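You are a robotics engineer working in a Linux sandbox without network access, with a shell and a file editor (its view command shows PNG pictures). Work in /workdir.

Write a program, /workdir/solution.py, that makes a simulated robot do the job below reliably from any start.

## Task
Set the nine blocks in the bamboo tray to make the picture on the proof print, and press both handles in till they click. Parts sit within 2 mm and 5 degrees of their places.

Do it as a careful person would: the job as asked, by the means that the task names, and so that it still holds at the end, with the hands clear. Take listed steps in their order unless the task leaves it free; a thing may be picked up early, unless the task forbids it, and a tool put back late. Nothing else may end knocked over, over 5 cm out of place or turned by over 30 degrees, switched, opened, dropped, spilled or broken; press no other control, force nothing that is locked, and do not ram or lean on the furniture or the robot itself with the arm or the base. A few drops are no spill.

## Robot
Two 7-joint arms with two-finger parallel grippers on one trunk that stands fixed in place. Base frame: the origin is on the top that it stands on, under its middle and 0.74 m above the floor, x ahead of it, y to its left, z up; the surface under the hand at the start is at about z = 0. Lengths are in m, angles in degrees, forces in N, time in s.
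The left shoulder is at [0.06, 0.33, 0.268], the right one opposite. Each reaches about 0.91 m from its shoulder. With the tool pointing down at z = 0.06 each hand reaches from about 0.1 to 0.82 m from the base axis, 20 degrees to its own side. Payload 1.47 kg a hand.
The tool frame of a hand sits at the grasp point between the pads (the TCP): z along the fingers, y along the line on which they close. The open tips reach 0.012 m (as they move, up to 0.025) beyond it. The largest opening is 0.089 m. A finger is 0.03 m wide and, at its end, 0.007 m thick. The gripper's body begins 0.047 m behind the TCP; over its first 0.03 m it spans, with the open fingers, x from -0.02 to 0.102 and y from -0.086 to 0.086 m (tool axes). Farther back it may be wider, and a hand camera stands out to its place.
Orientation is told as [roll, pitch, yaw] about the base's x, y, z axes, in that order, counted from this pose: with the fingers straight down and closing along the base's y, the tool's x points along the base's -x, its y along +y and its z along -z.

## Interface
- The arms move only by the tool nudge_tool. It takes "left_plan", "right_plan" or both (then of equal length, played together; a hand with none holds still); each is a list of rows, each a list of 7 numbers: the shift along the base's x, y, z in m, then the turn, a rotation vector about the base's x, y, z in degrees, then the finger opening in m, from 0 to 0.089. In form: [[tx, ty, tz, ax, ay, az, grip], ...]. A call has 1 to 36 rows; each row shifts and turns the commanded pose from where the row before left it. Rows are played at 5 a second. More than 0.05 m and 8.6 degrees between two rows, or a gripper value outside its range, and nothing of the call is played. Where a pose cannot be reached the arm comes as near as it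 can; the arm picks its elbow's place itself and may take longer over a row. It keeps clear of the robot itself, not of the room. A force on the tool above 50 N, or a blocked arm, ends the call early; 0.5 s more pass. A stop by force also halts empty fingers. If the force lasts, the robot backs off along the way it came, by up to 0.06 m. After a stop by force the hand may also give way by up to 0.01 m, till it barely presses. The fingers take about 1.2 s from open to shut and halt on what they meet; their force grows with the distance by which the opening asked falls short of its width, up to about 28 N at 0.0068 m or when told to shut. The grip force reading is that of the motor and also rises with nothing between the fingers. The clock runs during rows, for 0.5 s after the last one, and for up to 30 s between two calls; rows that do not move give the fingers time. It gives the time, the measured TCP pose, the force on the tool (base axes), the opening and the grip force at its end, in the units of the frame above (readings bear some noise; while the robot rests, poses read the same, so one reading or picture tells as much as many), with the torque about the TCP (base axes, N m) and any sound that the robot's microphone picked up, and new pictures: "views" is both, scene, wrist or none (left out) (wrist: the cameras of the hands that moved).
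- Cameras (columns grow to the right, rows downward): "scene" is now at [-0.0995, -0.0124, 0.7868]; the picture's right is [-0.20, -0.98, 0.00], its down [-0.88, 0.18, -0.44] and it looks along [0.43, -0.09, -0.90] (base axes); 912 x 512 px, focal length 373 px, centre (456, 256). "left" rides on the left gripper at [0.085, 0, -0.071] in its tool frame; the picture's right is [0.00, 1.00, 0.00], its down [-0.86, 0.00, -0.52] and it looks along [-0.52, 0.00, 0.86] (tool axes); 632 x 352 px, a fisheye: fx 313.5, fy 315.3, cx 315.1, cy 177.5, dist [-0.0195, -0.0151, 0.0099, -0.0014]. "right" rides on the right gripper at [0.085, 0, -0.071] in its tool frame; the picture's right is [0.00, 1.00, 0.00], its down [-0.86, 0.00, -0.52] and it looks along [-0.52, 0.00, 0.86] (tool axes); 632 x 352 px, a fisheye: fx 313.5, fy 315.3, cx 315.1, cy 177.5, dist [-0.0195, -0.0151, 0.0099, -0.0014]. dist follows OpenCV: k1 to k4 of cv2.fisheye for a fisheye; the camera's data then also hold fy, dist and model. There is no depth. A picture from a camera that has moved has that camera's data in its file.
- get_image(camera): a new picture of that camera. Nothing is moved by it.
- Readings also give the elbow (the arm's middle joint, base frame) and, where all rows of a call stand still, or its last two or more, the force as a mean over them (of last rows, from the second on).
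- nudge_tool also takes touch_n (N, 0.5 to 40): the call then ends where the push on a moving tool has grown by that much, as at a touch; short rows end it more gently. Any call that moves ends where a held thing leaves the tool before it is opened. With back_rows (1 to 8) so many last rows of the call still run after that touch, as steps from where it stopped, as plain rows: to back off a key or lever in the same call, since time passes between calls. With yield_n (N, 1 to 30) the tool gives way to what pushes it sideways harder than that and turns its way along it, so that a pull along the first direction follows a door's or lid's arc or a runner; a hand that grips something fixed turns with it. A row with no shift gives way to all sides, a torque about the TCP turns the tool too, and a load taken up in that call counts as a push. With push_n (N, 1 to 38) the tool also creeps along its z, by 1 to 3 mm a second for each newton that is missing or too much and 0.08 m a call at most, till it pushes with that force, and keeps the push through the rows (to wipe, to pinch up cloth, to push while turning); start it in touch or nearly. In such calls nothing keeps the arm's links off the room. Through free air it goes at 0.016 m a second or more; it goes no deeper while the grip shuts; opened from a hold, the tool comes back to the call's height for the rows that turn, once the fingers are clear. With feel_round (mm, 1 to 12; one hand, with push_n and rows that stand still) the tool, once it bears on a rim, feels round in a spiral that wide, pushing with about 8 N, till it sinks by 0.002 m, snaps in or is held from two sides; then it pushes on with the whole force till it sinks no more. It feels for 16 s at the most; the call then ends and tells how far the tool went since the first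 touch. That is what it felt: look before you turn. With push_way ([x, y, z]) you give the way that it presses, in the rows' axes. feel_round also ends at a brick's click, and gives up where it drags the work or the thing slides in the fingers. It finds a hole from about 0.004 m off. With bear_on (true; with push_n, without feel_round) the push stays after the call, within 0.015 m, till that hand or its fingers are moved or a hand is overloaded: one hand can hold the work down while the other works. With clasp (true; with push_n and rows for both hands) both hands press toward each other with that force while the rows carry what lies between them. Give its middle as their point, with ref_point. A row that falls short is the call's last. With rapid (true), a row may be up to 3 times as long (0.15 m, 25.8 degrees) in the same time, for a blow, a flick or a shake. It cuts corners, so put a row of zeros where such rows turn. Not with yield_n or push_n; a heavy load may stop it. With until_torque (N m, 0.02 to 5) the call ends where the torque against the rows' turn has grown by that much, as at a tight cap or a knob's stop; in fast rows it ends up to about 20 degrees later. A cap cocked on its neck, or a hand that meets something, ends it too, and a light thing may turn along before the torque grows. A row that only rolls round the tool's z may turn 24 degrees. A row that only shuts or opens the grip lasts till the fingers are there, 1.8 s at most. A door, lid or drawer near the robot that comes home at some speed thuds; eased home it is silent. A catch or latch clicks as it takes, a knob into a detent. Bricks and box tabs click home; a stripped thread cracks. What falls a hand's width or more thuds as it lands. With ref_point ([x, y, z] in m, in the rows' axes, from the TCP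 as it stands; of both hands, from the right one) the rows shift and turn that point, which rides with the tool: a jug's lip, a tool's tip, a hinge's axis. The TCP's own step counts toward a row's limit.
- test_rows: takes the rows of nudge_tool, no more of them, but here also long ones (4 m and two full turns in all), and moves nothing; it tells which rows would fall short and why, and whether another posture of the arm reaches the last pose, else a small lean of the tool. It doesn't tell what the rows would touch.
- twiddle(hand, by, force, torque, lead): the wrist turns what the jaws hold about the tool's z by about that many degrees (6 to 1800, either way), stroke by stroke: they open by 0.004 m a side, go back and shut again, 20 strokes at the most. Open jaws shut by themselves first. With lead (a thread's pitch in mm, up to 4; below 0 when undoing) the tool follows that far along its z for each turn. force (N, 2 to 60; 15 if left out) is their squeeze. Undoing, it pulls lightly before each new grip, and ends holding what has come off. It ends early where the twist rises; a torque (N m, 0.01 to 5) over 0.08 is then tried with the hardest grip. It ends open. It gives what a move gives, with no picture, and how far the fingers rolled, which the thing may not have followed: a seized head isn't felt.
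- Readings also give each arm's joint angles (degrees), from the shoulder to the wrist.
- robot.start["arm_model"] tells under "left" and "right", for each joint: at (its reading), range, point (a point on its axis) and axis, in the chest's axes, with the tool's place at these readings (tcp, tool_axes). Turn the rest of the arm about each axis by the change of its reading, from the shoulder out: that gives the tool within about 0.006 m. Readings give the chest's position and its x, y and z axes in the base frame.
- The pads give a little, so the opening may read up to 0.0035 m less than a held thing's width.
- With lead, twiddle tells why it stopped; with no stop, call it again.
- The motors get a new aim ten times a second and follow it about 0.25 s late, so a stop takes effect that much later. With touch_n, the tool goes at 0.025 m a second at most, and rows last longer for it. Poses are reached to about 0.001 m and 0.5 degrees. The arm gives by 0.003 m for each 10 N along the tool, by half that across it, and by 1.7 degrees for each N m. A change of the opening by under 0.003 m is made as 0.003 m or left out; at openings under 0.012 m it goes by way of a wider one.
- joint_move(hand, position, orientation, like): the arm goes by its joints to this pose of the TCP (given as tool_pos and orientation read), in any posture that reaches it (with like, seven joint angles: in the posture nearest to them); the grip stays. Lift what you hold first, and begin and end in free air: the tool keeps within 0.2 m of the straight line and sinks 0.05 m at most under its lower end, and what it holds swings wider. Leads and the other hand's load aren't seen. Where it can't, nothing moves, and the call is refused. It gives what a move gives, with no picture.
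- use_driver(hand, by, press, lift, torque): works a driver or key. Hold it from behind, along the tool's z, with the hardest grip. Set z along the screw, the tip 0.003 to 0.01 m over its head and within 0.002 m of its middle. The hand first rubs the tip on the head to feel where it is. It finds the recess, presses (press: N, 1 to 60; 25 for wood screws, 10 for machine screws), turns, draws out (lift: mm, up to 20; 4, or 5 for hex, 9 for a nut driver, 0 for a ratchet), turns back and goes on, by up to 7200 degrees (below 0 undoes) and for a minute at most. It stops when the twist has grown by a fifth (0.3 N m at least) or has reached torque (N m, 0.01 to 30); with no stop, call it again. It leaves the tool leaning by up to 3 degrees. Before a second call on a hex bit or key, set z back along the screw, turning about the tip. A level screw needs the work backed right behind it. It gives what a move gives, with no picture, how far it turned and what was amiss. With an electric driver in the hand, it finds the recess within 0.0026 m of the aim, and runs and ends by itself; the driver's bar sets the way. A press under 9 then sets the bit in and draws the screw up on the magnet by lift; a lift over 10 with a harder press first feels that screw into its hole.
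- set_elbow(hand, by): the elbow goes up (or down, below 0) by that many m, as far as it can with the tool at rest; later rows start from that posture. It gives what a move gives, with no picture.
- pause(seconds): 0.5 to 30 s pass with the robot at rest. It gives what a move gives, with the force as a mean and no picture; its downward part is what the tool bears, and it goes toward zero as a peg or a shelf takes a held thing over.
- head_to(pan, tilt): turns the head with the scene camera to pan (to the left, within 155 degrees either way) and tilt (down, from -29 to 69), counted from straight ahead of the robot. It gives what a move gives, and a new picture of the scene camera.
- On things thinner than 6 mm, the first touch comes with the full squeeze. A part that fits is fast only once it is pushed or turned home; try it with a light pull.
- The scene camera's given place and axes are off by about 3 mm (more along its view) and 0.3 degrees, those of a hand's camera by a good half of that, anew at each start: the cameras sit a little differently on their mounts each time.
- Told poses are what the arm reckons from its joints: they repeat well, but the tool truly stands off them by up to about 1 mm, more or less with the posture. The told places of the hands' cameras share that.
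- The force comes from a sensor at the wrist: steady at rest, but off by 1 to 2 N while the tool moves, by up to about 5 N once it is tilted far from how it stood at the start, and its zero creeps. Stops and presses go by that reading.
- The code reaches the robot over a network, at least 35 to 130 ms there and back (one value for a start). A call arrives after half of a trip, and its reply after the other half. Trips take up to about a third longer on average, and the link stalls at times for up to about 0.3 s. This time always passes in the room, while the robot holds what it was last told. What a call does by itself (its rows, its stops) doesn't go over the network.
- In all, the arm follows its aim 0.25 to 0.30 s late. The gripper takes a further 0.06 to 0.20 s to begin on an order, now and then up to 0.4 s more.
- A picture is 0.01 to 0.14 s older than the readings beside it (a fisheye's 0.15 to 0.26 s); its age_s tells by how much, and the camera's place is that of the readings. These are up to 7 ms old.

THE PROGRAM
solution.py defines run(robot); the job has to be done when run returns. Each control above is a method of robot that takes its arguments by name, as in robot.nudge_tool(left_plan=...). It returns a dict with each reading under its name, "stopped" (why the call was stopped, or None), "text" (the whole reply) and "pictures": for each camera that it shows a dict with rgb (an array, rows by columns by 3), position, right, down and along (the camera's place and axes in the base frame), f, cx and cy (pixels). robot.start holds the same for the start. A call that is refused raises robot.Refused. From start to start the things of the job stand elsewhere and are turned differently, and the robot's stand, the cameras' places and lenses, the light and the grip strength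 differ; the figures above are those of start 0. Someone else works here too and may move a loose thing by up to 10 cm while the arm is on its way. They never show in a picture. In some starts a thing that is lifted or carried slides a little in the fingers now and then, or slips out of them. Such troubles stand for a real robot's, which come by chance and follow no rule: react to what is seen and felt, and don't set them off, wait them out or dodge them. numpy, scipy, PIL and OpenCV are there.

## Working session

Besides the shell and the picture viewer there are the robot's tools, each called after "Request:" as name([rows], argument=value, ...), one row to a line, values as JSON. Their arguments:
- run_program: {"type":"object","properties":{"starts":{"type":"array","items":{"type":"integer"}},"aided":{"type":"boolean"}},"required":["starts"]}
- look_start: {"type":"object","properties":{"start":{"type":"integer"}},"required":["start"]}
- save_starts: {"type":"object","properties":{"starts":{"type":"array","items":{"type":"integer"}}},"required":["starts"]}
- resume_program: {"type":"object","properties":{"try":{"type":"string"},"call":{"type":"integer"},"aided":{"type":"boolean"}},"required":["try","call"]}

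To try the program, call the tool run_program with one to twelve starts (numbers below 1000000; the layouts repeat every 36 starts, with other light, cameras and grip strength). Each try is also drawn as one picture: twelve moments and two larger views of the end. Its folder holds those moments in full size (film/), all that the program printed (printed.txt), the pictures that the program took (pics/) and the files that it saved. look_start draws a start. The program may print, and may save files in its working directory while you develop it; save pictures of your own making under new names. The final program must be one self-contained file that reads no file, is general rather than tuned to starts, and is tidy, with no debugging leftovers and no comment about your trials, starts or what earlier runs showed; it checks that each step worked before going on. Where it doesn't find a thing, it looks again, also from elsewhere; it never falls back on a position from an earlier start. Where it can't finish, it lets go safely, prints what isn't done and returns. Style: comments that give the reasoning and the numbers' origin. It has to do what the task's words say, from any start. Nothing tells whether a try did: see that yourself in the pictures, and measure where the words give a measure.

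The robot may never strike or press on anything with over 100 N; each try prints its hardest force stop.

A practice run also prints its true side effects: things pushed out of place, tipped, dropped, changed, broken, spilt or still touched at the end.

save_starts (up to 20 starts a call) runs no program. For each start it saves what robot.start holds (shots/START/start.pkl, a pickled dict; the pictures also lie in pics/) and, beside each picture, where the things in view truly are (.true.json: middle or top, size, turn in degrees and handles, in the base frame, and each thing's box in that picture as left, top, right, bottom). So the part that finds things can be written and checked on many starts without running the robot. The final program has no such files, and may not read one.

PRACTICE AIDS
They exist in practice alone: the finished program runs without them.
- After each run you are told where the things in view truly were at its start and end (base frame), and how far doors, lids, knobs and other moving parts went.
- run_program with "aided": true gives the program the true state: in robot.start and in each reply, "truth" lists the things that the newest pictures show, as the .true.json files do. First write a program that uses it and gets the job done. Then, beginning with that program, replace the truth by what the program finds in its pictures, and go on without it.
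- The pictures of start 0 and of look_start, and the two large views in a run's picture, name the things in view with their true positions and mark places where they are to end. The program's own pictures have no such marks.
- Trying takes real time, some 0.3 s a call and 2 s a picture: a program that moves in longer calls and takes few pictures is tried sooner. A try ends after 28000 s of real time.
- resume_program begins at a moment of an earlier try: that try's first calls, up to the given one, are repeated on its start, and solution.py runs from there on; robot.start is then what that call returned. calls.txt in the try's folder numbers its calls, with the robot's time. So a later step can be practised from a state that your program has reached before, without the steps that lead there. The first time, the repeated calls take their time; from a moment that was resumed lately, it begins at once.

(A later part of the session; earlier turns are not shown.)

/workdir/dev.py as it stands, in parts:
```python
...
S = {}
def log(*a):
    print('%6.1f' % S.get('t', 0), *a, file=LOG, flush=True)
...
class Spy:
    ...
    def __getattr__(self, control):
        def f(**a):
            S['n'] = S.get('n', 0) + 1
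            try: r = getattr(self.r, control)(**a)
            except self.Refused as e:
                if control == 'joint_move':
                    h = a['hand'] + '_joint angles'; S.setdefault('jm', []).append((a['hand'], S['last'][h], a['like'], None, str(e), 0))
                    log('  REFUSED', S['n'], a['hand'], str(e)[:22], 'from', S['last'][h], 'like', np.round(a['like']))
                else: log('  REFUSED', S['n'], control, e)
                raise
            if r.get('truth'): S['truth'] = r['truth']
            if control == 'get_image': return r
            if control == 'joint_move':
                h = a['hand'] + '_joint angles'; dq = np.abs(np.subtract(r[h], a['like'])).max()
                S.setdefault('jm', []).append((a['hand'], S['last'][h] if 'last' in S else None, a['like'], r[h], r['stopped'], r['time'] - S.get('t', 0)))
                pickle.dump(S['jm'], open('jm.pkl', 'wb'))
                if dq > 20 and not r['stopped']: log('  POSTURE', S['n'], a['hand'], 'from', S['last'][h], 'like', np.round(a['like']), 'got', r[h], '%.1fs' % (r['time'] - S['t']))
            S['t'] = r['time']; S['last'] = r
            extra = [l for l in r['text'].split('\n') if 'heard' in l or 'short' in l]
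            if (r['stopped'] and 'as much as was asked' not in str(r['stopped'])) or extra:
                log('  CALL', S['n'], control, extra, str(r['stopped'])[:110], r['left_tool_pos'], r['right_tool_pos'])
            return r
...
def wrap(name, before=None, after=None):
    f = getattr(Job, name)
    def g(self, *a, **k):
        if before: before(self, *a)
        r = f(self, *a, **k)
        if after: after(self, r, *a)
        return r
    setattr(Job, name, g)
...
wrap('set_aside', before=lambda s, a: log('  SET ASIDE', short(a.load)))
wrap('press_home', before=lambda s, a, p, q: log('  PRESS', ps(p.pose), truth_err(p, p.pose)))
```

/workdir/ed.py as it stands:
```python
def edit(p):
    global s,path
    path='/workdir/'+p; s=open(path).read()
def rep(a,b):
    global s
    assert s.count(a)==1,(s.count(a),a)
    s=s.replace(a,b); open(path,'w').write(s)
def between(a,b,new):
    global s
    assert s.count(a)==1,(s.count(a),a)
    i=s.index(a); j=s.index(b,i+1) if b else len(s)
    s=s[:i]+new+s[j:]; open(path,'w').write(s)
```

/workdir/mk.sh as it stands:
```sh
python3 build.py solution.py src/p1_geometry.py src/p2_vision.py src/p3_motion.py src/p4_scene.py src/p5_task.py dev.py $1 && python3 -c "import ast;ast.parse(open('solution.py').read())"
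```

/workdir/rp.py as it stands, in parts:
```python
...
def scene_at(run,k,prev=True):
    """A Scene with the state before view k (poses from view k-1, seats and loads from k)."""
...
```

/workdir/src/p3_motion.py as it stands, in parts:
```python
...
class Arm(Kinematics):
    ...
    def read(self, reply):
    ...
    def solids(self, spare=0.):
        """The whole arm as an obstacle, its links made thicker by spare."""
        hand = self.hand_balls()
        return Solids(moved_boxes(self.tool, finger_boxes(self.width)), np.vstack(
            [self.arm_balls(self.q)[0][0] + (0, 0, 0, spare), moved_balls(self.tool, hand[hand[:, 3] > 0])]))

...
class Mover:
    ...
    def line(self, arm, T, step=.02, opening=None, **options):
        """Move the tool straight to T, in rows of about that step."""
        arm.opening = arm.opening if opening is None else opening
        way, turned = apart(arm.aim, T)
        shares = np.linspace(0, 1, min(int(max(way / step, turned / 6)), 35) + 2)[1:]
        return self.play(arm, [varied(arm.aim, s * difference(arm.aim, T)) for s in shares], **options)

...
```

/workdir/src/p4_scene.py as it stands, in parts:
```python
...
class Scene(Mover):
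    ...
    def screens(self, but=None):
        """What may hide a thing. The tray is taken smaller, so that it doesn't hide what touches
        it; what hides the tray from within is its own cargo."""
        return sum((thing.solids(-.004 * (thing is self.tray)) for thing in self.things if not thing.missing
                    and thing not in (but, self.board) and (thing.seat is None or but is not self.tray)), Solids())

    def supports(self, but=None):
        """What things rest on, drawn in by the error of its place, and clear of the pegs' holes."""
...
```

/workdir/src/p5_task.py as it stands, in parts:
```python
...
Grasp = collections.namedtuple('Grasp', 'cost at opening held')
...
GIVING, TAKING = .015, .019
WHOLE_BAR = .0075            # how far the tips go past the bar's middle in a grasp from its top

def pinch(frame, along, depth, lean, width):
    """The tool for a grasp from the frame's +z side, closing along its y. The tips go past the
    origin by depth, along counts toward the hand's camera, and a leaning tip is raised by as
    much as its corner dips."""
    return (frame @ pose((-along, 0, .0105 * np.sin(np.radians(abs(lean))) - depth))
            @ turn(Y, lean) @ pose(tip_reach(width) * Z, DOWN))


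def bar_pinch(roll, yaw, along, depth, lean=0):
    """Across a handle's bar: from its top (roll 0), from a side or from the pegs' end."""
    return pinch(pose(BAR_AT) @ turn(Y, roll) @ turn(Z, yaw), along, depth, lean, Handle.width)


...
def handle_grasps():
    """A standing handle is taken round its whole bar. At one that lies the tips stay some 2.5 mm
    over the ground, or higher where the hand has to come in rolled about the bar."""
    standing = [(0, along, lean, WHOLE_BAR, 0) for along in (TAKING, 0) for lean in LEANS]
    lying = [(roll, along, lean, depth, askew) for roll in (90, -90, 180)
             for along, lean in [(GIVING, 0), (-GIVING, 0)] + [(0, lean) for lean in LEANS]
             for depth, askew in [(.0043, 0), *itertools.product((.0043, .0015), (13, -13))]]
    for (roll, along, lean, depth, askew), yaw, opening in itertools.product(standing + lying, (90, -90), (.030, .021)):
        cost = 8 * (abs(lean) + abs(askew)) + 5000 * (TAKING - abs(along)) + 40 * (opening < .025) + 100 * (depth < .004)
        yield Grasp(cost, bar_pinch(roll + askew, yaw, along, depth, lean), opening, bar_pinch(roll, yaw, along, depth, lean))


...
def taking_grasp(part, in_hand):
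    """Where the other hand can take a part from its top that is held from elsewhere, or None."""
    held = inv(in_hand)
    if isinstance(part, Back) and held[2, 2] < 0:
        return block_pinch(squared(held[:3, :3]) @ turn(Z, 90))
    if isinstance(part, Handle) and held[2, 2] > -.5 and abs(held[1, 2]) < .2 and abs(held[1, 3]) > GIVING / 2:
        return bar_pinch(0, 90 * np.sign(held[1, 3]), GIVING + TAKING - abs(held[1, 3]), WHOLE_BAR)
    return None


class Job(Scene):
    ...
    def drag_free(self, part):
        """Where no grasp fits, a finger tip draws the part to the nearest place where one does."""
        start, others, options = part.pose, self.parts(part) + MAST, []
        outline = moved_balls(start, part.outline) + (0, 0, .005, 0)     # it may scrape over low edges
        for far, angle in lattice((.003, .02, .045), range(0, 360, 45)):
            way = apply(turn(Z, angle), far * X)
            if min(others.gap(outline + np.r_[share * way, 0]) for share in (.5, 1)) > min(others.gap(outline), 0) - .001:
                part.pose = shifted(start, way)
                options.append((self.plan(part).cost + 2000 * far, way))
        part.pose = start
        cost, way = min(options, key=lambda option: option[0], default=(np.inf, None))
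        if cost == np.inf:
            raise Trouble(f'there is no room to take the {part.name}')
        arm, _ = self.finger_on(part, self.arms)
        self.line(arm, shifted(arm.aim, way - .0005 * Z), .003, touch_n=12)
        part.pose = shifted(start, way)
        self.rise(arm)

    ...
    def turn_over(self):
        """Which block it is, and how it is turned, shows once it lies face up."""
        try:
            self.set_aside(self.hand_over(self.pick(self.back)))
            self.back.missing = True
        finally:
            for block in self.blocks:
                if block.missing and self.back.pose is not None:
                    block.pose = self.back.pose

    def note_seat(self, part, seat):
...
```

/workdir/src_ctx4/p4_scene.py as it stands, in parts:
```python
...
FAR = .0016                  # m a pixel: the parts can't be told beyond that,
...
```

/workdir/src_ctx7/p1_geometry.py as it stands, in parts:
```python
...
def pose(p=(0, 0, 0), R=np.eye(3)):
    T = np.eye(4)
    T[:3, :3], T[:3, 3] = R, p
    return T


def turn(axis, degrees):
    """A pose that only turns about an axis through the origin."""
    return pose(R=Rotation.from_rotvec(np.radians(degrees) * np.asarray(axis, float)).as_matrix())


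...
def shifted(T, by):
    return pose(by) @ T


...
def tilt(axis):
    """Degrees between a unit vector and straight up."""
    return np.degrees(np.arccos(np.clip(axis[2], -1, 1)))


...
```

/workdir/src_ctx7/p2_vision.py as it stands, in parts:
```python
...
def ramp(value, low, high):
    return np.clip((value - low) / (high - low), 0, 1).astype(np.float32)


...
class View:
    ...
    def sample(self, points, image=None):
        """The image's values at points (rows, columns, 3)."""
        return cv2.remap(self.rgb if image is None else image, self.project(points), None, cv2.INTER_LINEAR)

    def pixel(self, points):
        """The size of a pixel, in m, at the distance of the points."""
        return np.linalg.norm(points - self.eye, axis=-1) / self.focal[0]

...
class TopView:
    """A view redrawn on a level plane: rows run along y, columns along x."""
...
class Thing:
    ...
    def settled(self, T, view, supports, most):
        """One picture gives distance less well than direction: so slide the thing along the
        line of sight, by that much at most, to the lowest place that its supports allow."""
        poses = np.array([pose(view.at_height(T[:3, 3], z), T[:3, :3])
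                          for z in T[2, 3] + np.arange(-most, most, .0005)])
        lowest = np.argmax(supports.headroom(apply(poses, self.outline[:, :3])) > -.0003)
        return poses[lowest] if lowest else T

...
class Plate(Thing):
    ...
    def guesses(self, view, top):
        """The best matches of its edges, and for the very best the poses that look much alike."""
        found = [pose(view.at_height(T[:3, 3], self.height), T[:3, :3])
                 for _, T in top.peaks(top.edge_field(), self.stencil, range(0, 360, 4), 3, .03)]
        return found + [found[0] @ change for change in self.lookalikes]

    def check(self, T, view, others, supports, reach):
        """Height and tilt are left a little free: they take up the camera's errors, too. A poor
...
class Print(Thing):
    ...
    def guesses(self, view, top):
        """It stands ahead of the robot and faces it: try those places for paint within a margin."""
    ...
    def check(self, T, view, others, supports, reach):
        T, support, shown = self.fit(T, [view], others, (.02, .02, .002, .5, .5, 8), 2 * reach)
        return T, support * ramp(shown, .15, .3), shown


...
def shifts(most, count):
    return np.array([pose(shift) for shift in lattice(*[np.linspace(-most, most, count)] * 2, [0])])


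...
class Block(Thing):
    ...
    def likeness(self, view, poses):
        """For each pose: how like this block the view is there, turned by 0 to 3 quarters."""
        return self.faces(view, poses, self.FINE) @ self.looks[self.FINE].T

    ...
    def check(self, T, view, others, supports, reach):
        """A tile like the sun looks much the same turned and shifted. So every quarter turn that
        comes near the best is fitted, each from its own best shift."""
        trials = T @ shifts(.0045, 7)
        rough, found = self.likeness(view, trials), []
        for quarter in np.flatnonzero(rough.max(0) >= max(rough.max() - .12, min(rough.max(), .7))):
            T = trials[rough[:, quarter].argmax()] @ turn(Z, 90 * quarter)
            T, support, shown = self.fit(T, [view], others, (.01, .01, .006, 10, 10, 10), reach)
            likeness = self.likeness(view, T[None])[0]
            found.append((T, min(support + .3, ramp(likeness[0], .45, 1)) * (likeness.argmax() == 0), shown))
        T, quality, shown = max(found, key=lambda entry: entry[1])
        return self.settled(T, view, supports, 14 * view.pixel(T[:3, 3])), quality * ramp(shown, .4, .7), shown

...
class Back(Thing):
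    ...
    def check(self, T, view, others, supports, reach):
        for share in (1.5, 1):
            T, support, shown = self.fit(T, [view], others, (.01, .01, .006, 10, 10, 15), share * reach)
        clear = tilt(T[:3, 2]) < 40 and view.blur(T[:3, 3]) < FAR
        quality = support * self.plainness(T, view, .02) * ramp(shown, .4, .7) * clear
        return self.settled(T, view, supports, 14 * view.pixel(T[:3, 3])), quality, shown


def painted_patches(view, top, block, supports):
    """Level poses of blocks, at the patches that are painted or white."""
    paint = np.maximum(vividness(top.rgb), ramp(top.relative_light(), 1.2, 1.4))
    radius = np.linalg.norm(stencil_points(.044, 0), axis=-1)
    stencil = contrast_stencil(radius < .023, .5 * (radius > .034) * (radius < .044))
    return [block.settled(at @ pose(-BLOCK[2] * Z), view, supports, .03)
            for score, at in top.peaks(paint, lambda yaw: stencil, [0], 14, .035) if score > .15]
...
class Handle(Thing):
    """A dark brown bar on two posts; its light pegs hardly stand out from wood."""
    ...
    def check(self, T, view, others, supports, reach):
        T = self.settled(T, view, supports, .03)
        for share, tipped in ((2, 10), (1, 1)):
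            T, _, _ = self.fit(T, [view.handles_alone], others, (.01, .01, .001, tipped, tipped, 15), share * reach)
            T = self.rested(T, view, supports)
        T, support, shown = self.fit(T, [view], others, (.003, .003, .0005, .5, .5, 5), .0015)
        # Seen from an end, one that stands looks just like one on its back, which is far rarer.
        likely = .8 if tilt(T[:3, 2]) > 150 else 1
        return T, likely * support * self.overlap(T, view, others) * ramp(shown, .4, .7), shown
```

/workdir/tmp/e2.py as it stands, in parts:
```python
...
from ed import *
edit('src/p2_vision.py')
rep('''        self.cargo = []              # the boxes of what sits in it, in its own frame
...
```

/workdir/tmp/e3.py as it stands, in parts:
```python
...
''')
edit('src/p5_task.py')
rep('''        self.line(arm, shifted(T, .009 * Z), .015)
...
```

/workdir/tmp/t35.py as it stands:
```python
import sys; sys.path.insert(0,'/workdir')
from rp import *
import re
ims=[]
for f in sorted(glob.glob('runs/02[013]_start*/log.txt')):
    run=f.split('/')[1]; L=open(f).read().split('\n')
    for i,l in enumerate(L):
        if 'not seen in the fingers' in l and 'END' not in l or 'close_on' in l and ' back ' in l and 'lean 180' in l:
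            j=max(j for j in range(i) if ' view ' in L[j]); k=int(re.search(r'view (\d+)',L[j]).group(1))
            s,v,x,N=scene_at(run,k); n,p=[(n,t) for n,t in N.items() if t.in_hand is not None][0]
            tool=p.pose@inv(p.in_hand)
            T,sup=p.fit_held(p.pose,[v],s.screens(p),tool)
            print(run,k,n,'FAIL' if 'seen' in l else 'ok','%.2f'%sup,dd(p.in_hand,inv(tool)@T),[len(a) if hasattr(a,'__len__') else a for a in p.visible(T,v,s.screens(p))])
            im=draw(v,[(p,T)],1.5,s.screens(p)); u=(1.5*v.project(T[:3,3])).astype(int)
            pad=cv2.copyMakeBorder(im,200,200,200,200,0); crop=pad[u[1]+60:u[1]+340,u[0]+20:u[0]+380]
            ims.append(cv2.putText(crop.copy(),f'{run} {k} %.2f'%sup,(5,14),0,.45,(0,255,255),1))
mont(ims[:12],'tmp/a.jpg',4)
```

View /workdir/tmp/a.jpg

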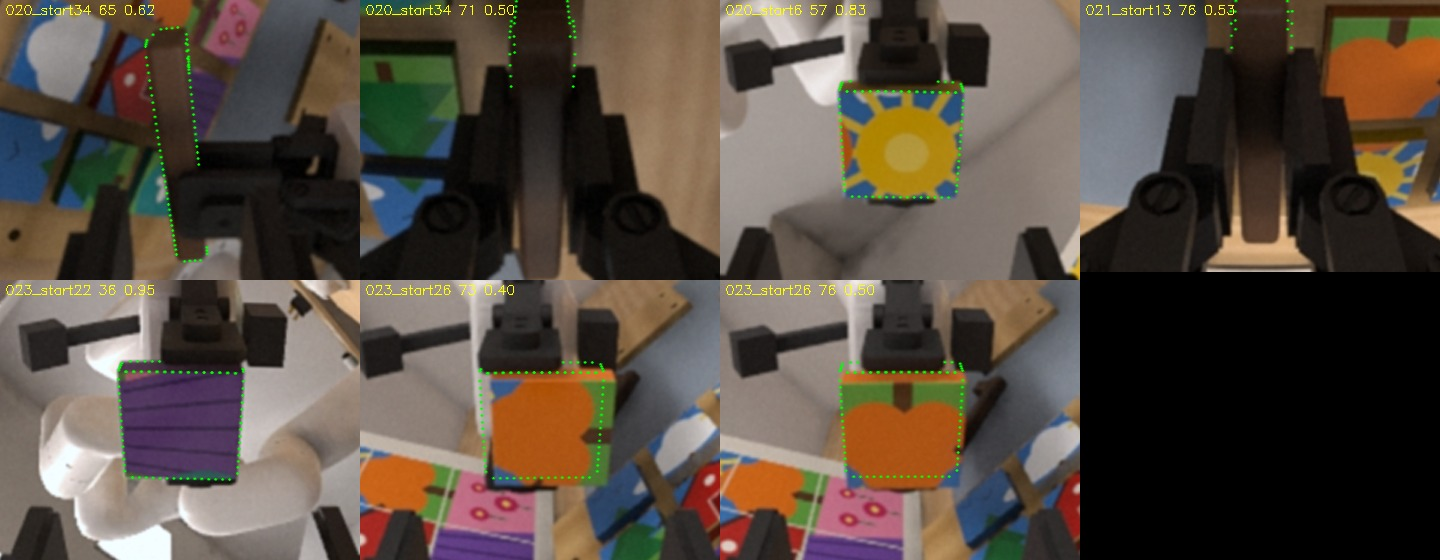

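```bash
cd /workdir && export OMP_NUM_THREADS=1 && grep -h -E "found back|LOST back|face down is n" runs/021_start1[02]/log.txt runs/023_start20/log.txt | grep -v END | sed -E 's/found (blue|white|yellow|green|red|orange|teal|purple|pink|handle .|tray|board)\([^)]*\)(err [-0-9. ]+yaw [-0-9.]+ tilt [0-9]+)?//g' | cut -c1-200; python3 - <<'E'
from ed import *
edit('src/p2_vision.py')
rep('''            found.append((T, min(support + .3, ramp(likeness[0], .45, 1)) * (likeness.argmax() == 0), shown))
''','''            upright = likeness.argmax() == 0 and tilt(T[:3, 2]) < 70
            found.append((T, min(support + .3, ramp(likeness[0], .45, 1)) * upright, shown))
''')
rep('''        return self.settled(T, view, supports, 14 * view.pixel(T[:3, 3])), quality, shown


def painted''','''        return self.settled(T, view, supports, 14 * view.pixel(T[:3, 3])), quality, shown

    def fit_held(self, T, views, others, tool):
        """The other hand's camera sees it, and the two arms' errors add up to some 4 mm."""
        fit = super().fit_held
        return max((fit(T @ shift, views, others, tool) for shift in shifts(.004, 3)), key=lambda found: found[1])


def painted''')
rep('''        return T, likely * support * self.overlap(T, view, others) * ramp(shown, .4, .7), shown''',
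'''        # Close up, its edges fade into its own shadow; but then its brown tells all the better.
        overlap = self.overlap(T, view, others)
        return T, likely * overlap * max(support, .6 * ramp(overlap, .75, .95)) * ramp(shown, .4, .7), shown''')
edit('src/p5_task.py')
rep('''                    block.pose = self.back.pose
''','''                    block.pose = pose(self.back.pose[:3, 3])
''')
rep('''        self.line(arm, shifted(arm.aim, way - .0005 * Z), .003, touch_n=12)
''','''        self.line(arm, shifted(arm.aim, -.0015 * Z))         # some 3 N, for the friction
        self.line(arm, shifted(arm.aim, way), .003, touch_n=12)
''')
rep('''        yield Grasp(cost, bar_pinch(roll + askew, yaw, along, depth, lean), opening, bar_pinch(roll, yaw, along, depth, lean))
''','''        at, held = (bar_pinch(angle, yaw, along, depth, lean) for angle in (roll + askew, roll))
        yield Grasp(cost, at, opening, held)
    # Where its bar lies against something, it is taken by a post, 4 mm clear of the bar.
    for y, roll, yaw, opening in itertools.product((-HOLE_Y, HOLE_Y), (90, -90), (0, 180), (.030, .021)):
        at = pinch(pose((0, y, -.010)) @ turn(Y, roll) @ turn(Z, yaw), 0, .0043, 0, Handle.width)
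        yield Grasp(POST_COST + 40 * (opening < .025), at, opening, at)
''')
rep('''WHOLE_BAR = .0075 ''','''POST_COST = 200
WHOLE_BAR = .0075 ''')
rep('''        return bar_pinch(0, 90 * np.sign(held[1, 3]), GIVING + TAKING - abs(held[1, 3]), WHOLE_BAR)''',
'''        return bar_pinch(0, 90 * np.sign(held[1, 3]), TAKING + max(GIVING - abs(held[1, 3]), 0), WHOLE_BAR)''')
E
python3 tmp/t35.py | grep back; python3 tmp/t34.py | awk '{print $1,$2,$7}' | tr '\n' ';'
```

```text
  54.5 view 8 call 26 left eye [0.149 0.046 0.33 ] 1.6s  found back(0.1524 0.2091 0.0070 y52.5 t2.5)err 0.4 -1.9 1.0 yaw -89.5 tilt 0
  68.9 view 10 call 34 left eye [0.226 0.16  0.181] 1.1s LOST back
  68.9   TROUBLE the block that lies face down is nowhere to be seen
 278.6 view 32 call 189 right eye [ 0.232 -0.082  0.297] 2.3s found back(0.2355 0.0488 0.0183 y-5.3 t2.3)err 0.5 -2.2 1.3 yaw -89.3 tilt 0
 288.1 view 33 call 194 right eye [0.226 0.037 0.209] 1.7s LOST back
 288.1   TROUBLE the block that lies face down is nowhere to be seen
  79.0 view 9 call 32 left eye [0.185 0.085 0.323] 1.8s  found back(0.1626 0.2142 0.0086 y54.2 t4.5)err -0.4 -3.8 2.6 yaw 0.2 tilt 0
  94.0 view 11 call 41 left eye [0.242 0.172 0.175] 0.5s MOVED 6 white(0.1393 0.1331 0.0063 y-158.0 t0.3)err 0.3 1.1 0.3 yaw -0.0 tilt 0  LOST back
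  94.0   TROUBLE the block that lies face down is nowhere to be seen
020_start6 57 back ok 0.83 [-3.2 -1.9 -0.1  0.   1.   0.1] [87, 98]
023_start22 36 back ok 0.95 [-0.1 -1.1  0.  -0.   2.4  0.1] [86, 98]
023_start26 73 back FAIL 0.62 [-4.9  3.6  0.1  0.  -0.1 -0. ] [98, 98]
023_start26 76 back ok 0.75 [ 0.   3.2  2.   0.1 -0.2  0. ] [98, 98]
020_start34 72 0.00;020_start34 73 0.42;020_start34 148 0.43;020_start34 164 0.36;020_start34 182 0.42;020_start5 79 0.55;020_start6 96 0.59;020_start6 98 0.58;020_start6 100 0.59;020_start6 102 0.58;021_start10 96 0.60;021_start10 99 0.65;021_start10 102 0.58;021_start13 70 0.45;021_start14 74 0.59;021_start16 22 0.43;021_start3 21 0.60;021_start3 70 0.59;023_start20 24 0.44;023_start21 76 0.56;023_start21 78 0.59;023_start21 81 0.60;023_start28 67 0.58;023_start28 69 0.59;023_start28 75 0.58;023_start28 77 0.57;023_start28 80 0.60;023_start28 83 0.59;
```

```bash
cd /workdir && export OMP_NUM_THREADS=1 && cat > tmp/t36.py <<'E'
import sys; sys.path.insert(0,'/workdir')
from rp import *
import re,random
random.seed(int(sys.argv[1]))
old="""
def oldq(self,T,view,others):
    pass
"""
stats=collections.Counter()
runs=sorted(glob.glob('runs/023_start*'))[int(sys.argv[1])::2]
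for r in runs:
    run=r.split('/')[1]; n=len(glob.glob(r+'/v*.pkl'))
    L=open(r+'/log.txt').read().split('\n')
    near=[int(re.search(r'view (\d+)',L[i-j]).group(1)) for i,l in enumerate(L) if 'close_on' in l and 'handle' in l and 'HANDOVER' not in L[i-3]+L[i-4] for j in (1,2) if ' view ' in L[i-j]]
    for k in list(range(3,8))+near+random.sample(range(10,60),3):
        s,v,x,N=scene_at(run,k,False)
        if s.board.missing or any(h.in_hand is not None for h in s.handles): continue
        TH=[t for t in x['truth'] if t['name']=='tray handle']
        for h in s.handles:
            if h.seat is None: h.missing=True; h.pose=None
        h=[h for h in s.handles if h.seat is None]
        if not h: continue
        h=h[0]; top=TopView(v,.022,s.print.solids()); others=s.screens(h); res=[]
        for T in h.guesses(v,top):
            T,q,shown=h.check(T,v,others,s.supports(),.005)
            if shown<.25 or v.pixel(T[:3,3])>FAR: continue
            ov=h.overlap(T,v,others); sup=h.fit(T,[v],others,(.003,.003,.0005,.5,.5,5),.0015)[1]
            qo=q/max(sup,.6*ramp(ov,.75,.95),1e-6)*sup
            c=min(TH,key=lambda t:np.linalg.norm(t['centre']-T[:3,3])) if TH else None
            d=np.linalg.norm(c['centre']-T[:3,3]) if c else 1
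            res.append((qo,q,id(c) if d<.04 else 0,d<.009 and abs(c['tilt']-tilt(T[:3,2]))<28,d))
        for g in set(a[2] for a in res):
            for w,nm in((0,'old'),(1,'new')):
                b=max((a for a in res if a[2]==g),key=lambda a:a[w])
                kind='none' if b[w]<=.5 else 'good' if b[3] else 'BAD'
                if g or kind=='BAD': stats[nm,kind,'near' if v.eye[2]<.22 else 'far']+=1
                if kind=='BAD': print(run,k,nm,np.round(b[:2],2),'%.3f'%b[4],flush=True)
print(sorted(stats.items()))
E
(python3 tmp/t36.py 0 > tmp/o0.txt 2>&1 &) ; timeout 560 python3 tmp/t36.py 1 > tmp/o1.txt 2>&1; sleep 15; cat tmp/o0.txt tmp/o1.txt
```

```text
023_start28 5 old [0.62 0.62] 0.052
023_start28 5 new [0.62 0.62] 0.052
023_start28 5 old [0.55 0.55] 0.022
023_start28 5 new [0.55 0.55] 0.022
[(('new', 'BAD', 'far'), 2), (('new', 'good', 'far'), 25), (('new', 'good', 'near'), 32), (('new', 'none', 'far'), 7), (('new', 'none', 'near'), 6), (('old', 'BAD', 'far'), 2), (('old', 'good', 'far'), 25), (('old', 'good', 'near'), 29), (('old', 'none', 'far'), 7), (('old', 'none', 'near'), 9)]
023_start31 5 old [0.75 0.75] 0.013
023_start31 5 new [0.75 0.75] 0.013
[(('new', 'BAD', 'far'), 1), (('new', 'good', 'far'), 27), (('new', 'good', 'near'), 33), (('new', 'none', 'far'), 2), (('new', 'none', 'near'), 12), (('old', 'BAD', 'far'), 1), (('old', 'good', 'far'), 27), (('old', 'good', 'near'), 31), (('old', 'none', 'far'), 2), (('old', 'none', 'near'), 14)]
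```

```bash
cd /workdir && cat > exp11.py <<'E'
_run2 = run
def run(robot):
    global HANDLE_GRASPS
    if int(abs(robot.start['left_joint angles'][0]) * 10) % 2:
        HANDLE_GRASPS = sorted((g._replace(cost=g.cost - 500) if abs(g.at[1, 3]) > .035 else g for g in HANDLE_GRASPS), key=lambda g: g.cost)
        log('POST FIRST', sum(abs(g.at[1, 3]) > .035 for g in HANDLE_GRASPS))
    _run2(robot)
E
python3 - <<'E'
from ed import *
edit('dev.py')
rep("wrap('press_home',", "wrap('press', before=lambda s, a: S.update(f0=a.force, p0=a.tool[:3, 3], t0=s.time))\nwrap('press_home',")
rep("                log('  CALL', S['n'], control, extra, str(r['stopped'])[:110], r['left_tool_pos'], r['right_tool_pos'])",
    "                log('  CALL', S['n'], control, extra, str(r['stopped'])[:110], r['left_tool_pos'], r['right_tool_pos'], *([r['left_ft_force'], r['right_ft_force']] if 'snap' in r['text'] else []))")
E
cat exp0.py; sh mk.sh exp11.py
```

```text
_run = run
TIME_LIMIT = 2200
def run(robot):
    t0 = time.time(); _run(Spy(robot))
    c = collections.Counter(re.sub(r'block in row \d, column \d', 'block', re.sub(r'handle \d', 'handle', t)).replace('the ', '')[:30] for t in S.get('tr', []))
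    log('END views', S['k'], 'real %.0f' % (time.time() - t0), dict(c))
```

Request:
run_program(starts=[32,33,35,37,38,40,41,42,43,45,56,57], aided=true)

```text
start 32: the program crashed; ended at 133 s after 61 calls; force stops 0; side effects: pic teal is still touched; picture: runs/026_start32/film.png
truly, at the start (base frame, m): bamboo tray middle [0.315, -0.2, 0.019], turned -90.0 degrees; blue picture block middle [0.473, -0.123, 0.006], turned 1.0 degrees; white picture block middle [0.319, 0.031, 0.017], turned 93.0 degrees; yellow picture block middle [0.268, 0.146, 0.017], turned 37.0 degrees; green picture block middle [0.164, -0.415, 0.012], turned 31.0 degrees; red picture block middle [0.544, -0.03, 0.006], turned 99.0 degrees; orange picture block middle [0.178, 0.079, 0.015], turned -173.0 degrees; teal picture block middle [0.449, -0.531, 0.013], turned 97.0 degrees; purple picture block middle [0.029, -0.118, 0.006], turned -108.0 degrees; pink picture block middle [0.456, -0.006, 0.012], turned -73.0 degrees; tray handle middle [0.285, -0.588, 0.007], turned -80.0 degrees; tray handle middle [0.392, -0.503, 0.018], turned -22.0 degrees; picture work board middle [0.31, -0.2, 0.011], turned -90.0 degrees; proof print middle [0.613, -0.251, 0.133], turned -92.0 degrees
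truly, at the end (base frame, m): bamboo tray middle [0.315, -0.2, 0.019], turned -90.0 degrees; blue picture block middle [0.473, -0.123, 0.006], turned 1.0 degrees; white picture block middle [0.319, 0.031, 0.017], turned 93.0 degrees; yellow picture block middle [0.268, 0.146, 0.017], turned 37.0 degrees; green picture block middle [0.164, -0.415, 0.012], turned 31.0 degrees; red picture block middle [0.544, -0.03, 0.006], turned 99.0 degrees; orange picture block middle [0.178, 0.079, 0.015], turned -173.0 degrees; teal picture block middle [0.255, -0.142, 0.033], turned -90.0 degrees; purple picture block middle [0.029, -0.118, 0.006], turned -108.0 degrees; pink picture block middle [0.456, -0.006, 0.012], turned -73.0 degrees; picture work board middle [0.31, -0.2, 0.011], turned -90.0 degrees; proof print middle [0.613, -0.251, 0.133], turned -92.0 degrees; white printed t-shirt middle [0.236, 0.466, 0.024], its own corners (two of the hem, then the upper outer ends) [[0.229, 0.495, 0.001], [0.217, 0.473, 0.001], [0.259, 0.416, 0.001], [0.156, 0.482, 0.007]], the middle of its top edge [0.297, 0.466, 0.01], 23% lying open
Traceback (most recent call last):
  File "solution.py", line 2234, in run
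    _run2(robot)
    ~~~~~^^^^^^^
  File "solution.py", line 2124, in run
    job.do()
    ~~~~~~^^
  File "solution.py", line 2111, in do
    self.set_all(self.blocks)
    ~~~~~~~~~~~~^^^^^^^^^^^^^
  File "solution.py", line 2080, in set_all
    self.place(part)
    ~~~~~~~~~~^^^^^^
  File "solution.py", line 2009, in place
    seat = self.seat(arm)
  File "solution.py", line 1940, in seat
    self.touch_down(arm, T, .007)
    ~~~~~~~~~~~~~~~^^^^^^^^^^^^^^
  File "solution.py", line 2207, in g
    if after: after(self, r, *a)
              ~~~~~^^^^^^^^^^^^^
  File "solution.py", line 2213, in <lambda>
    wrap('touch_down', after=lambda s, r, a, T, b: log('  touch z %.4f' % a.tool[2, 3], 'off', dd(T, a.tool), 'F', a.force, S['last']['stopped'] is not None))
                                                                                                                            ~^^^^^^^^
KeyError: 'last'

start 33: the program crashed; ended at 138 s after 69 calls; force stops 0; side effects: pic blue is still touched; picture: runs/026_start33/film.png
truly, at the start (base frame, m): bamboo tray middle [0.271, 0.005, 0.019], turned 78.0 degrees; blue picture block middle [0.465, -0.253, 0.006], turned -83.0 degrees; white picture block middle [0.196, 0.219, 0.017], turned 0.0 degrees; yellow picture block middle [0.495, 0.265, 0.006], turned 21.0 degrees; green picture block middle [0.259, -0.199, 0.017], turned 176.0 degrees; red picture block middle [0.496, 0.18, 0.006], turned 157.0 degrees; orange picture block middle [0.346, 0.333, 0.017], turned 47.0 degrees; teal picture block middle [0.119, -0.094, 0.006], turned -91.0 degrees; purple picture block middle [0.375, 0.232, 0.017], turned 67.0 degrees; pink picture block middle [0.298, 0.23, 0.017], turned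 142.0 degrees; tray handle middle [0.169, -0.238, 0.018], turned 152.0 degrees; tray handle middle [0.263, -0.39, 0.007], turned 71.0 degrees; picture work board middle [0.289, -0.004, 0.011], turned -93.0 degrees; proof print middle [0.622, -0.042, 0.133], turned -90.0 degrees; white printed t-shirt middle [0.236, 0.666, 0.024], its own corners (two of the hem, then the upper outer ends) [[0.229, 0.695, 0.001], [0.217, 0.673, 0.001], [0.259, 0.616, 0.001], [0.155, 0.682, 0.007]], the middle of its top edge [0.297, 0.666, 0.01], 23% lying open
truly, at the end (base frame, m): bamboo tray middle [0.271, 0.005, 0.019], turned 78.0 degrees; blue picture block middle [0.344, 0.05, 0.033], turned -102.0 degrees; white picture block middle [0.196, 0.219, 0.017], turned 0.0 degrees; yellow picture block middle [0.495, 0.265, 0.006], turned 21.0 degrees; green picture block middle [0.259, -0.199, 0.017], turned 176.0 degrees; red picture block middle [0.496, 0.18, 0.006], turned 157.0 degrees; orange picture block middle [0.346, 0.333, 0.017], turned 47.0 degrees; teal picture block middle [0.119, -0.094, 0.006], turned -91.0 degrees; purple picture block middle [0.375, 0.232, 0.017], turned 67.0 degrees; pink picture block middle [0.298, 0.23, 0.017], turned 142.0 degrees; tray handle middle [0.169, -0.238, 0.018], turned 152.0 degrees; tray handle middle [0.263, -0.39, 0.007], turned 71.0 degrees; picture work board middle [0.289, -0.004, 0.011], turned -93.0 degrees; proof print middle [0.622, -0.042, 0.133], turned -90.0 degrees
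Traceback (most recent call last):
  File "solution.py", line 2234, in run
    _run2(robot)
    ~~~~~^^^^^^^
  File "solution.py", line 2124, in run
    job.do()
    ~~~~~~^^
  File "solution.py", line 2111, in do
    self.set_all(self.blocks)
    ~~~~~~~~~~~~^^^^^^^^^^^^^
  File "solution.py", line 2080, in set_all
    self.place(part)
    ~~~~~~~~~~^^^^^^
  File "solution.py", line 2009, in place
    seat = self.seat(arm)
  File "solution.py", line 1940, in seat
    self.touch_down(arm, T, .007)
    ~~~~~~~~~~~~~~~^^^^^^^^^^^^^^
  File "solution.py", line 2207, in g
    if after: after(self, r, *a)
              ~~~~~^^^^^^^^^^^^^
  File "solution.py", line 2213, in <lambda>
    wrap('touch_down', after=lambda s, r, a, T, b: log('  touch z %.4f' % a.tool[2, 3], 'off', dd(T, a.tool), 'F', a.force, S['last']['stopped'] is not None))
                                                                                                                            ~^^^^^^^^
KeyError: 'last'

start 35: the program crashed; ended at 148 s after 77 calls; force stops 0; side effects: pic teal is still touched; picture: runs/026_start35/film.png
truly, at the start (base frame, m): bamboo tray middle [0.33, -0.064, 0.019], turned -89.0 degrees; blue picture block middle [0.188, -0.178, 0.013], turned -18.0 degrees; white picture block middle [0.177, 0.112, 0.012], turned 49.0 degrees; yellow picture block middle [0.433, 0.147, 0.017], turned 120.0 degrees; green picture block middle [0.361, -0.24, 0.017], turned -115.0 degrees; red picture block middle [0.092, 0.108, 0.006], turned -152.0 degrees; orange picture block middle [0.258, 0.152, 0.017], turned 174.0 degrees; teal picture block middle [0.214, -0.329, 0.017], turned -162.0 degrees; purple picture block middle [0.567, 0.203, 0.006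], turned 111.0 degrees; pink picture block middle [0.326, 0.23, 0.017], turned -37.0 degrees; tray handle middle [0.484, -0.267, 0.007], turned 175.0 degrees; tray handle middle [0.357, -0.344, 0.035], turned -163.0 degrees; proof print middle [0.602, -0.034, 0.133], turned -85.0 degrees; picture work board middle [0.325, -0.064, 0.011], turned -89.0 degrees
truly, at the end (base frame, m): bamboo tray middle [0.33, -0.064, 0.019], turned -89.0 degrees; blue picture block middle [0.188, -0.178, 0.013], turned -18.0 degrees; white picture block middle [0.177, 0.112, 0.012], turned 49.0 degrees; yellow picture block middle [0.433, 0.147, 0.017], turned 120.0 degrees; green picture block middle [0.361, -0.24, 0.017], turned -115.0 degrees; red picture block middle [0.092, 0.108, 0.006], turned -152.0 degrees; orange picture block middle [0.258, 0.152, 0.017], turned 174.0 degrees; teal picture block middle [0.272, -0.005, 0.033], turned -89.0 degrees; purple picture block middle [0.567, 0.203, 0.006], turned 111.0 degrees; pink picture block middle [0.326, 0.23, 0.017], turned -37.0 degrees; tray handle middle [0.484, -0.267, 0.007], turned 175.0 degrees; tray handle middle [0.357, -0.344, 0.035], turned -163.0 degrees; picture work board middle [0.325, -0.064, 0.011], turned -89.0 degrees; proof print middle [0.602, -0.034, 0.133], turned -85.0 degrees
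Traceback (most recent call last):
  File "solution.py", line 2234, in run
    _run2(robot)
    ~~~~~^^^^^^^
  File "solution.py", line 2124, in run
    job.do()
    ~~~~~~^^
  File "solution.py", line 2111, in do
    self.set_all(self.blocks)
    ~~~~~~~~~~~~^^^^^^^^^^^^^
  File "solution.py", line 2080, in set_all
    self.place(part)
    ~~~~~~~~~~^^^^^^
  File "solution.py", line 2009, in place
    seat = self.seat(arm)
  File "solution.py", line 1940, in seat
    self.touch_down(arm, T, .007)
    ~~~~~~~~~~~~~~~^^^^^^^^^^^^^^
  File "solution.py", line 2207, in g
    if after: after(self, r, *a)
              ~~~~~^^^^^^^^^^^^^
  File "solution.py", line 2213, in <lambda>
    wrap('touch_down', after=lambda s, r, a, T, b: log('  touch z %.4f' % a.tool[2, 3], 'off', dd(T, a.tool), 'F', a.force, S['last']['stopped'] is not None))
                                                                                                                            ~^^^^^^^^
KeyError: 'last'

start 37: the program crashed; ended at 114 s after 61 calls; force stops 0; side effects: pic teal is still touched; picture: runs/026_start37/film.png
truly, at the start (base frame, m): bamboo tray middle [0.353, -0.112, 0.018], turned 178.0 degrees; blue picture block middle [0.31, -0.285, 0.017], turned -93.0 degrees; white picture block middle [0.266, 0.108, 0.017], turned 121.0 degrees; yellow picture block middle [0.454, 0.125, 0.012], turned 179.0 degrees; green picture block middle [0.036, -0.183, 0.006], turned 156.0 degrees; red picture block middle [0.451, 0.063, 0.013], turned -5.0 degrees; orange picture block middle [0.138, -0.189, 0.006], turned -125.0 degrees; teal picture block middle [0.509, -0.348, 0.006], turned -161.0 degrees; purple picture block middle [0.378, 0.053,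 0.017], turned 152.0 degrees; pink picture block middle [0.097, 0.076, 0.006], turned -12.0 degrees; tray handle middle [0.31, -0.362, 0.035], turned -90.0 degrees; tray handle middle [0.202, -0.413, 0.018], turned 140.0 degrees; picture work board middle [0.31, -0.1, 0.011], turned -90.0 degrees; proof print middle [0.605, -0.118, 0.133], turned -87.0 degrees
truly, at the end (base frame, m): bamboo tray middle [0.353, -0.112, 0.018], turned 178.0 degrees; blue picture block middle [0.31, -0.285, 0.017], turned -93.0 degrees; white picture block middle [0.266, 0.108, 0.017], turned 121.0 degrees; yellow picture block middle [0.454, 0.125, 0.012], turned 179.0 degrees; green picture block middle [0.036, -0.183, 0.006], turned 156.0 degrees; red picture block middle [0.451, 0.063, 0.013], turned -5.0 degrees; orange picture block middle [0.138, -0.189, 0.006], turned -125.0 degrees; teal picture block middle [0.289, -0.168, 0.033], turned -2.0 degrees; purple picture block middle [0.378, 0.053, 0.017], turned 152.0 degrees; pink picture block middle [0.097, 0.076, 0.006], turned -12.0 degrees; tray handle middle [0.31, -0.362, 0.035], turned -90.0 degrees; tray handle middle [0.202, -0.413, 0.018], turned 140.0 degrees; picture work board middle [0.31, -0.1, 0.011], turned -90.0 degrees; proof print middle [0.605, -0.118, 0.133], turned -87.0 degrees; white printed t-shirt middle [0.236, 0.566, 0.024], its own corners (two of the hem, then the upper outer ends) [[0.229, 0.595, 0.001], [0.217, 0.573, 0.001], [0.259, 0.516, 0.001], [0.155, 0.582, 0.007]], the middle of its top edge [0.297, 0.566, 0.01], 23% lying open
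Traceback (most recent call last):
  File "solution.py", line 2234, in run
    _run2(robot)
    ~~~~~^^^^^^^
  File "solution.py", line 2124, in run
    job.do()
    ~~~~~~^^
  File "solution.py", line 2111, in do
    self.set_all(self.blocks)
    ~~~~~~~~~~~~^^^^^^^^^^^^^
  File "solution.py", line 2080, in set_all
    self.place(part)
    ~~~~~~~~~~^^^^^^
  File "solution.py", line 2009, in place
    seat = self.seat(arm)
  File "solution.py", line 1940, in seat
    self.touch_down(arm, T, .007)
    ~~~~~~~~~~~~~~~^^^^^^^^^^^^^^
  File "solution.py", line 2207, in g
    if after: after(self, r, *a)
              ~~~~~^^^^^^^^^^^^^
  File "solution.py", line 2213, in <lambda>
    wrap('touch_down', after=lambda s, r, a, T, b: log('  touch z %.4f' % a.tool[2, 3], 'off', dd(T, a.tool), 'F', a.force, S['last']['stopped'] is not None))
                                                                                                                            ~^^^^^^^^
KeyError: 'last'

start 38: the program crashed; ended at 172 s after 90 calls; force stops 0; side effects: pic green is still touched; picture: runs/026_start38/film.png
truly, at the start (base frame, m): bamboo tray middle [0.321, -0.129, 0.019], turned -90.0 degrees; blue picture block middle [0.445, -0.404, 0.015], turned -133.0 degrees; white picture block middle [0.388, 0.128, 0.017], turned -90.0 degrees; yellow picture block middle [0.465, 0.16, 0.012], turned -101.0 degrees; green picture block middle [0.173, -0.275, 0.013], turned 23.0 degrees; red picture block middle [0.356, 0.214, 0.017], turned 11.0 degrees; orange picture block middle [0.233, 0.128, 0.017], turned 79.0 degrees; teal picture block middle [0.34, -0.498, 0.012], turned -75.0 degrees; purple picture block middle [0.323, 0.042, 0.017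], turned -113.0 degrees; pink picture block middle [0.089, 0.056, 0.006], turned 46.0 degrees; tray handle middle [0.494, -0.321, 0.007], turned 92.0 degrees; tray handle middle [0.216, -0.447, 0.018], turned -173.0 degrees; proof print middle [0.607, -0.062, 0.133], turned -97.0 degrees; picture work board middle [0.316, -0.129, 0.011], turned -90.0 degrees
truly, at the end (base frame, m): bamboo tray middle [0.321, -0.129, 0.019], turned -90.0 degrees; blue picture block middle [0.446, -0.404, 0.015], turned -133.0 degrees; white picture block middle [0.388, 0.128, 0.017], turned -90.0 degrees; yellow picture block middle [0.465, 0.16, 0.012], turned -101.0 degrees; green picture block middle [0.319, -0.068, 0.033], turned -91.0 degrees; red picture block middle [0.356, 0.214, 0.017], turned 11.0 degrees; orange picture block middle [0.233, 0.128, 0.017], turned 79.0 degrees; teal picture block middle [0.338, -0.515, 0.006], turned -68.0 degrees; purple picture block middle [0.323, 0.042, 0.017], turned -113.0 degrees; pink picture block middle [0.089, 0.056, 0.006], turned 46.0 degrees; tray handle middle [0.494, -0.321, 0.007], turned 92.0 degrees; tray handle middle [0.216, -0.447, 0.018], turned -173.0 degrees; picture work board middle [0.316, -0.129, 0.011], turned -90.0 degrees; proof print middle [0.607, -0.062, 0.133], turned -97.0 degrees; white printed t-shirt middle [0.236, 0.566, 0.024], its own corners (two of the hem, then the upper outer ends) [[0.229, 0.595, 0.001], [0.217, 0.573, 0.001], [0.259, 0.516, 0.001], [0.155, 0.582, 0.007]], the middle of its top edge [0.297, 0.566, 0.01], 23% lying open
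Traceback (most recent call last):
  File "solution.py", line 2234, in run
    _run2(robot)
    ~~~~~^^^^^^^
  File "solution.py", line 2124, in run
    job.do()
    ~~~~~~^^
  File "solution.py", line 2111, in do
    self.set_all(self.blocks)
    ~~~~~~~~~~~~^^^^^^^^^^^^^
  File "solution.py", line 2080, in set_all
    self.place(part)
    ~~~~~~~~~~^^^^^^
  File "solution.py", line 2009, in place
    seat = self.seat(arm)
  File "solution.py", line 1940, in seat
    self.touch_down(arm, T, .007)
    ~~~~~~~~~~~~~~~^^^^^^^^^^^^^^
  File "solution.py", line 2207, in g
    if after: after(self, r, *a)
              ~~~~~^^^^^^^^^^^^^
  File "solution.py", line 2213, in <lambda>
    wrap('touch_down', after=lambda s, r, a, T, b: log('  touch z %.4f' % a.tool[2, 3], 'off', dd(T, a.tool), 'F', a.force, S['last']['stopped'] is not None))
                                                                                                                            ~^^^^^^^^
KeyError: 'last'

start 40: the program crashed; ended at 144 s after 76 calls; force stops 0; side effects: pic teal is still touched; picture: runs/026_start40/film.png
truly, at the start (base frame, m): bamboo tray middle [0.352, -0.087, 0.019], turned -89.0 degrees; blue picture block middle [0.043, -0.192, 0.006], turned -50.0 degrees; white picture block middle [0.305, 0.19, 0.017], turned 73.0 degrees; yellow picture block middle [0.044, 0.143, 0.006], turned 109.0 degrees; green picture block middle [0.283, -0.294, 0.017], turned 52.0 degrees; red picture block middle [0.292, 0.254, 0.017], turned 177.0 degrees; orange picture block middle [0.306, 0.088, 0.017], turned -165.0 degrees; teal picture block middle [0.242, -0.512, 0.006], turned 79.0 degrees; purple picture block middle [0.442, 0.139, 0.017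], turned 44.0 degrees; pink picture block middle [0.447, 0.235, 0.017], turned -95.0 degrees; tray handle middle [0.447, -0.331, 0.018], turned 166.0 degrees; tray handle middle [0.457, -0.4, 0.018], turned 55.0 degrees; proof print middle [0.605, -0.042, 0.133], turned -84.0 degrees; picture work board middle [0.347, -0.087, 0.011], turned -89.0 degrees; white printed t-shirt middle [0.236, 0.565, 0.024], its own corners (two of the hem, then the upper outer ends) [[0.229, 0.595, 0.001], [0.217, 0.573, 0.001], [0.26, 0.516, 0.001], [0.156, 0.581, 0.007]], the middle of its top edge [0.297, 0.566, 0.01], 23% lying open
truly, at the end (base frame, m): bamboo tray middle [0.352, -0.087, 0.019], turned -89.0 degrees; blue picture block middle [0.043, -0.192, 0.006], turned -50.0 degrees; white picture block middle [0.305, 0.19, 0.017], turned 73.0 degrees; yellow picture block middle [0.044, 0.143, 0.006], turned 109.0 degrees; green picture block middle [0.283, -0.294, 0.017], turned 52.0 degrees; red picture block middle [0.292, 0.254, 0.017], turned 177.0 degrees; orange picture block middle [0.306, 0.088, 0.017], turned -165.0 degrees; teal picture block middle [0.289, -0.027, 0.033], turned -89.0 degrees; purple picture block middle [0.442, 0.139, 0.017], turned 44.0 degrees; pink picture block middle [0.447, 0.235, 0.017], turned -95.0 degrees; tray handle middle [0.447, -0.331, 0.018], turned 166.0 degrees; tray handle middle [0.457, -0.4, 0.018], turned 56.0 degrees; picture work board middle [0.347, -0.087, 0.011], turned -89.0 degrees; proof print middle [0.605, -0.042, 0.133], turned -84.0 degrees; white printed t-shirt middle [0.236, 0.565, 0.024], its own corners (two of the hem, then the upper outer ends) [[0.229, 0.595, 0.001], [0.217, 0.573, 0.001], [0.26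, 0.516, 0.001], [0.156, 0.581, 0.007]], the middle of its top edge [0.297, 0.566, 0.01], 23% lying open
Traceback (most recent call last):
  File "solution.py", line 2234, in run
    _run2(robot)
    ~~~~~^^^^^^^
  File "solution.py", line 2124, in run
    job.do()
    ~~~~~~^^
  File "solution.py", line 2111, in do
    self.set_all(self.blocks)
    ~~~~~~~~~~~~^^^^^^^^^^^^^
  File "solution.py", line 2080, in set_all
    self.place(part)
    ~~~~~~~~~~^^^^^^
  File "solution.py", line 2009, in place
    seat = self.seat(arm)
  File "solution.py", line 1940, in seat
    self.touch_down(arm, T, .007)
    ~~~~~~~~~~~~~~~^^^^^^^^^^^^^^
  File "solution.py", line 2207, in g
    if after: after(self, r, *a)
              ~~~~~^^^^^^^^^^^^^
  File "solution.py", line 2213, in <lambda>
    wrap('touch_down', after=lambda s, r, a, T, b: log('  touch z %.4f' % a.tool[2, 3], 'off', dd(T, a.tool), 'F', a.force, S['last']['stopped'] is not None))
                                                                                                                            ~^^^^^^^^
KeyError: 'last'

start 41: the program crashed; ended at 127 s after 70 calls; force stops 0; side effects: pic green is still touched; picture: runs/026_start41/film.png
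truly, at the start (base frame, m): bamboo tray middle [0.315, -0.2, 0.019], turned -90.0 degrees; blue picture block middle [0.187, -0.389, 0.017], turned -148.0 degrees; white picture block middle [0.325, 0.042, 0.017], turned 77.0 degrees; yellow picture block middle [0.452, -0.023, 0.013], turned -12.0 degrees; green picture block middle [0.378, -0.599, 0.006], turned 89.0 degrees; red picture block middle [0.419, 0.049, 0.017], turned -73.0 degrees; orange picture block middle [0.223, 0.069, 0.017], turned 158.0 degrees; teal picture block middle [0.459, -0.346, 0.012], turned -10.0 degrees; purple picture block middle [0.112, -0.049, 0.006], turned -26.0 degrees; pink picture block middle [0.287, 0.16, 0.014], turned -68.0 degrees; tray handle middle [0.405, -0.496, 0.018], turned -6.0 degrees; tray handle middle [0.263, -0.599, 0.007], turned -31.0 degrees; proof print middle [0.61, -0.256, 0.133], turned -96.0 degrees; picture work board middle [0.31, -0.2, 0.011], turned -90.0 degrees
truly, at the end (base frame, m): bamboo tray middle [0.315, -0.2, 0.019], turned -90.0 degrees; blue picture block middle [0.187, -0.389, 0.017], turned -148.0 degrees; white picture block middle [0.325, 0.042, 0.017], turned 77.0 degrees; yellow picture block middle [0.452, -0.023, 0.013], turned -12.0 degrees; green picture block middle [0.313, -0.139, 0.033], turned -90.0 degrees; red picture block middle [0.419, 0.049, 0.017], turned -73.0 degrees; orange picture block middle [0.223, 0.069, 0.017], turned 158.0 degrees; purple picture block middle [0.112, -0.049, 0.006], turned -26.0 degrees; pink picture block middle [0.287, 0.16, 0.014], turned -68.0 degrees; tray handle middle [0.405, -0.496, 0.018], turned -6.0 degrees; tray handle middle [0.263, -0.599, 0.007], turned -31.0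 degrees; picture work board middle [0.31, -0.2, 0.011], turned -90.0 degrees; proof print middle [0.61, -0.256, 0.133], turned -96.0 degrees; white printed t-shirt middle [0.236, 0.466, 0.024], its own corners (two of the hem, then the upper outer ends) [[0.229, 0.495, 0.001], [0.217, 0.473, 0.001], [0.259, 0.416, 0.001], [0.156, 0.482, 0.007]], the middle of its top edge [0.297, 0.466, 0.01], 23% lying open
Traceback (most recent call last):
  File "solution.py", line 2234, in run
    _run2(robot)
    ~~~~~^^^^^^^
  File "solution.py", line 2124, in run
    job.do()
    ~~~~~~^^
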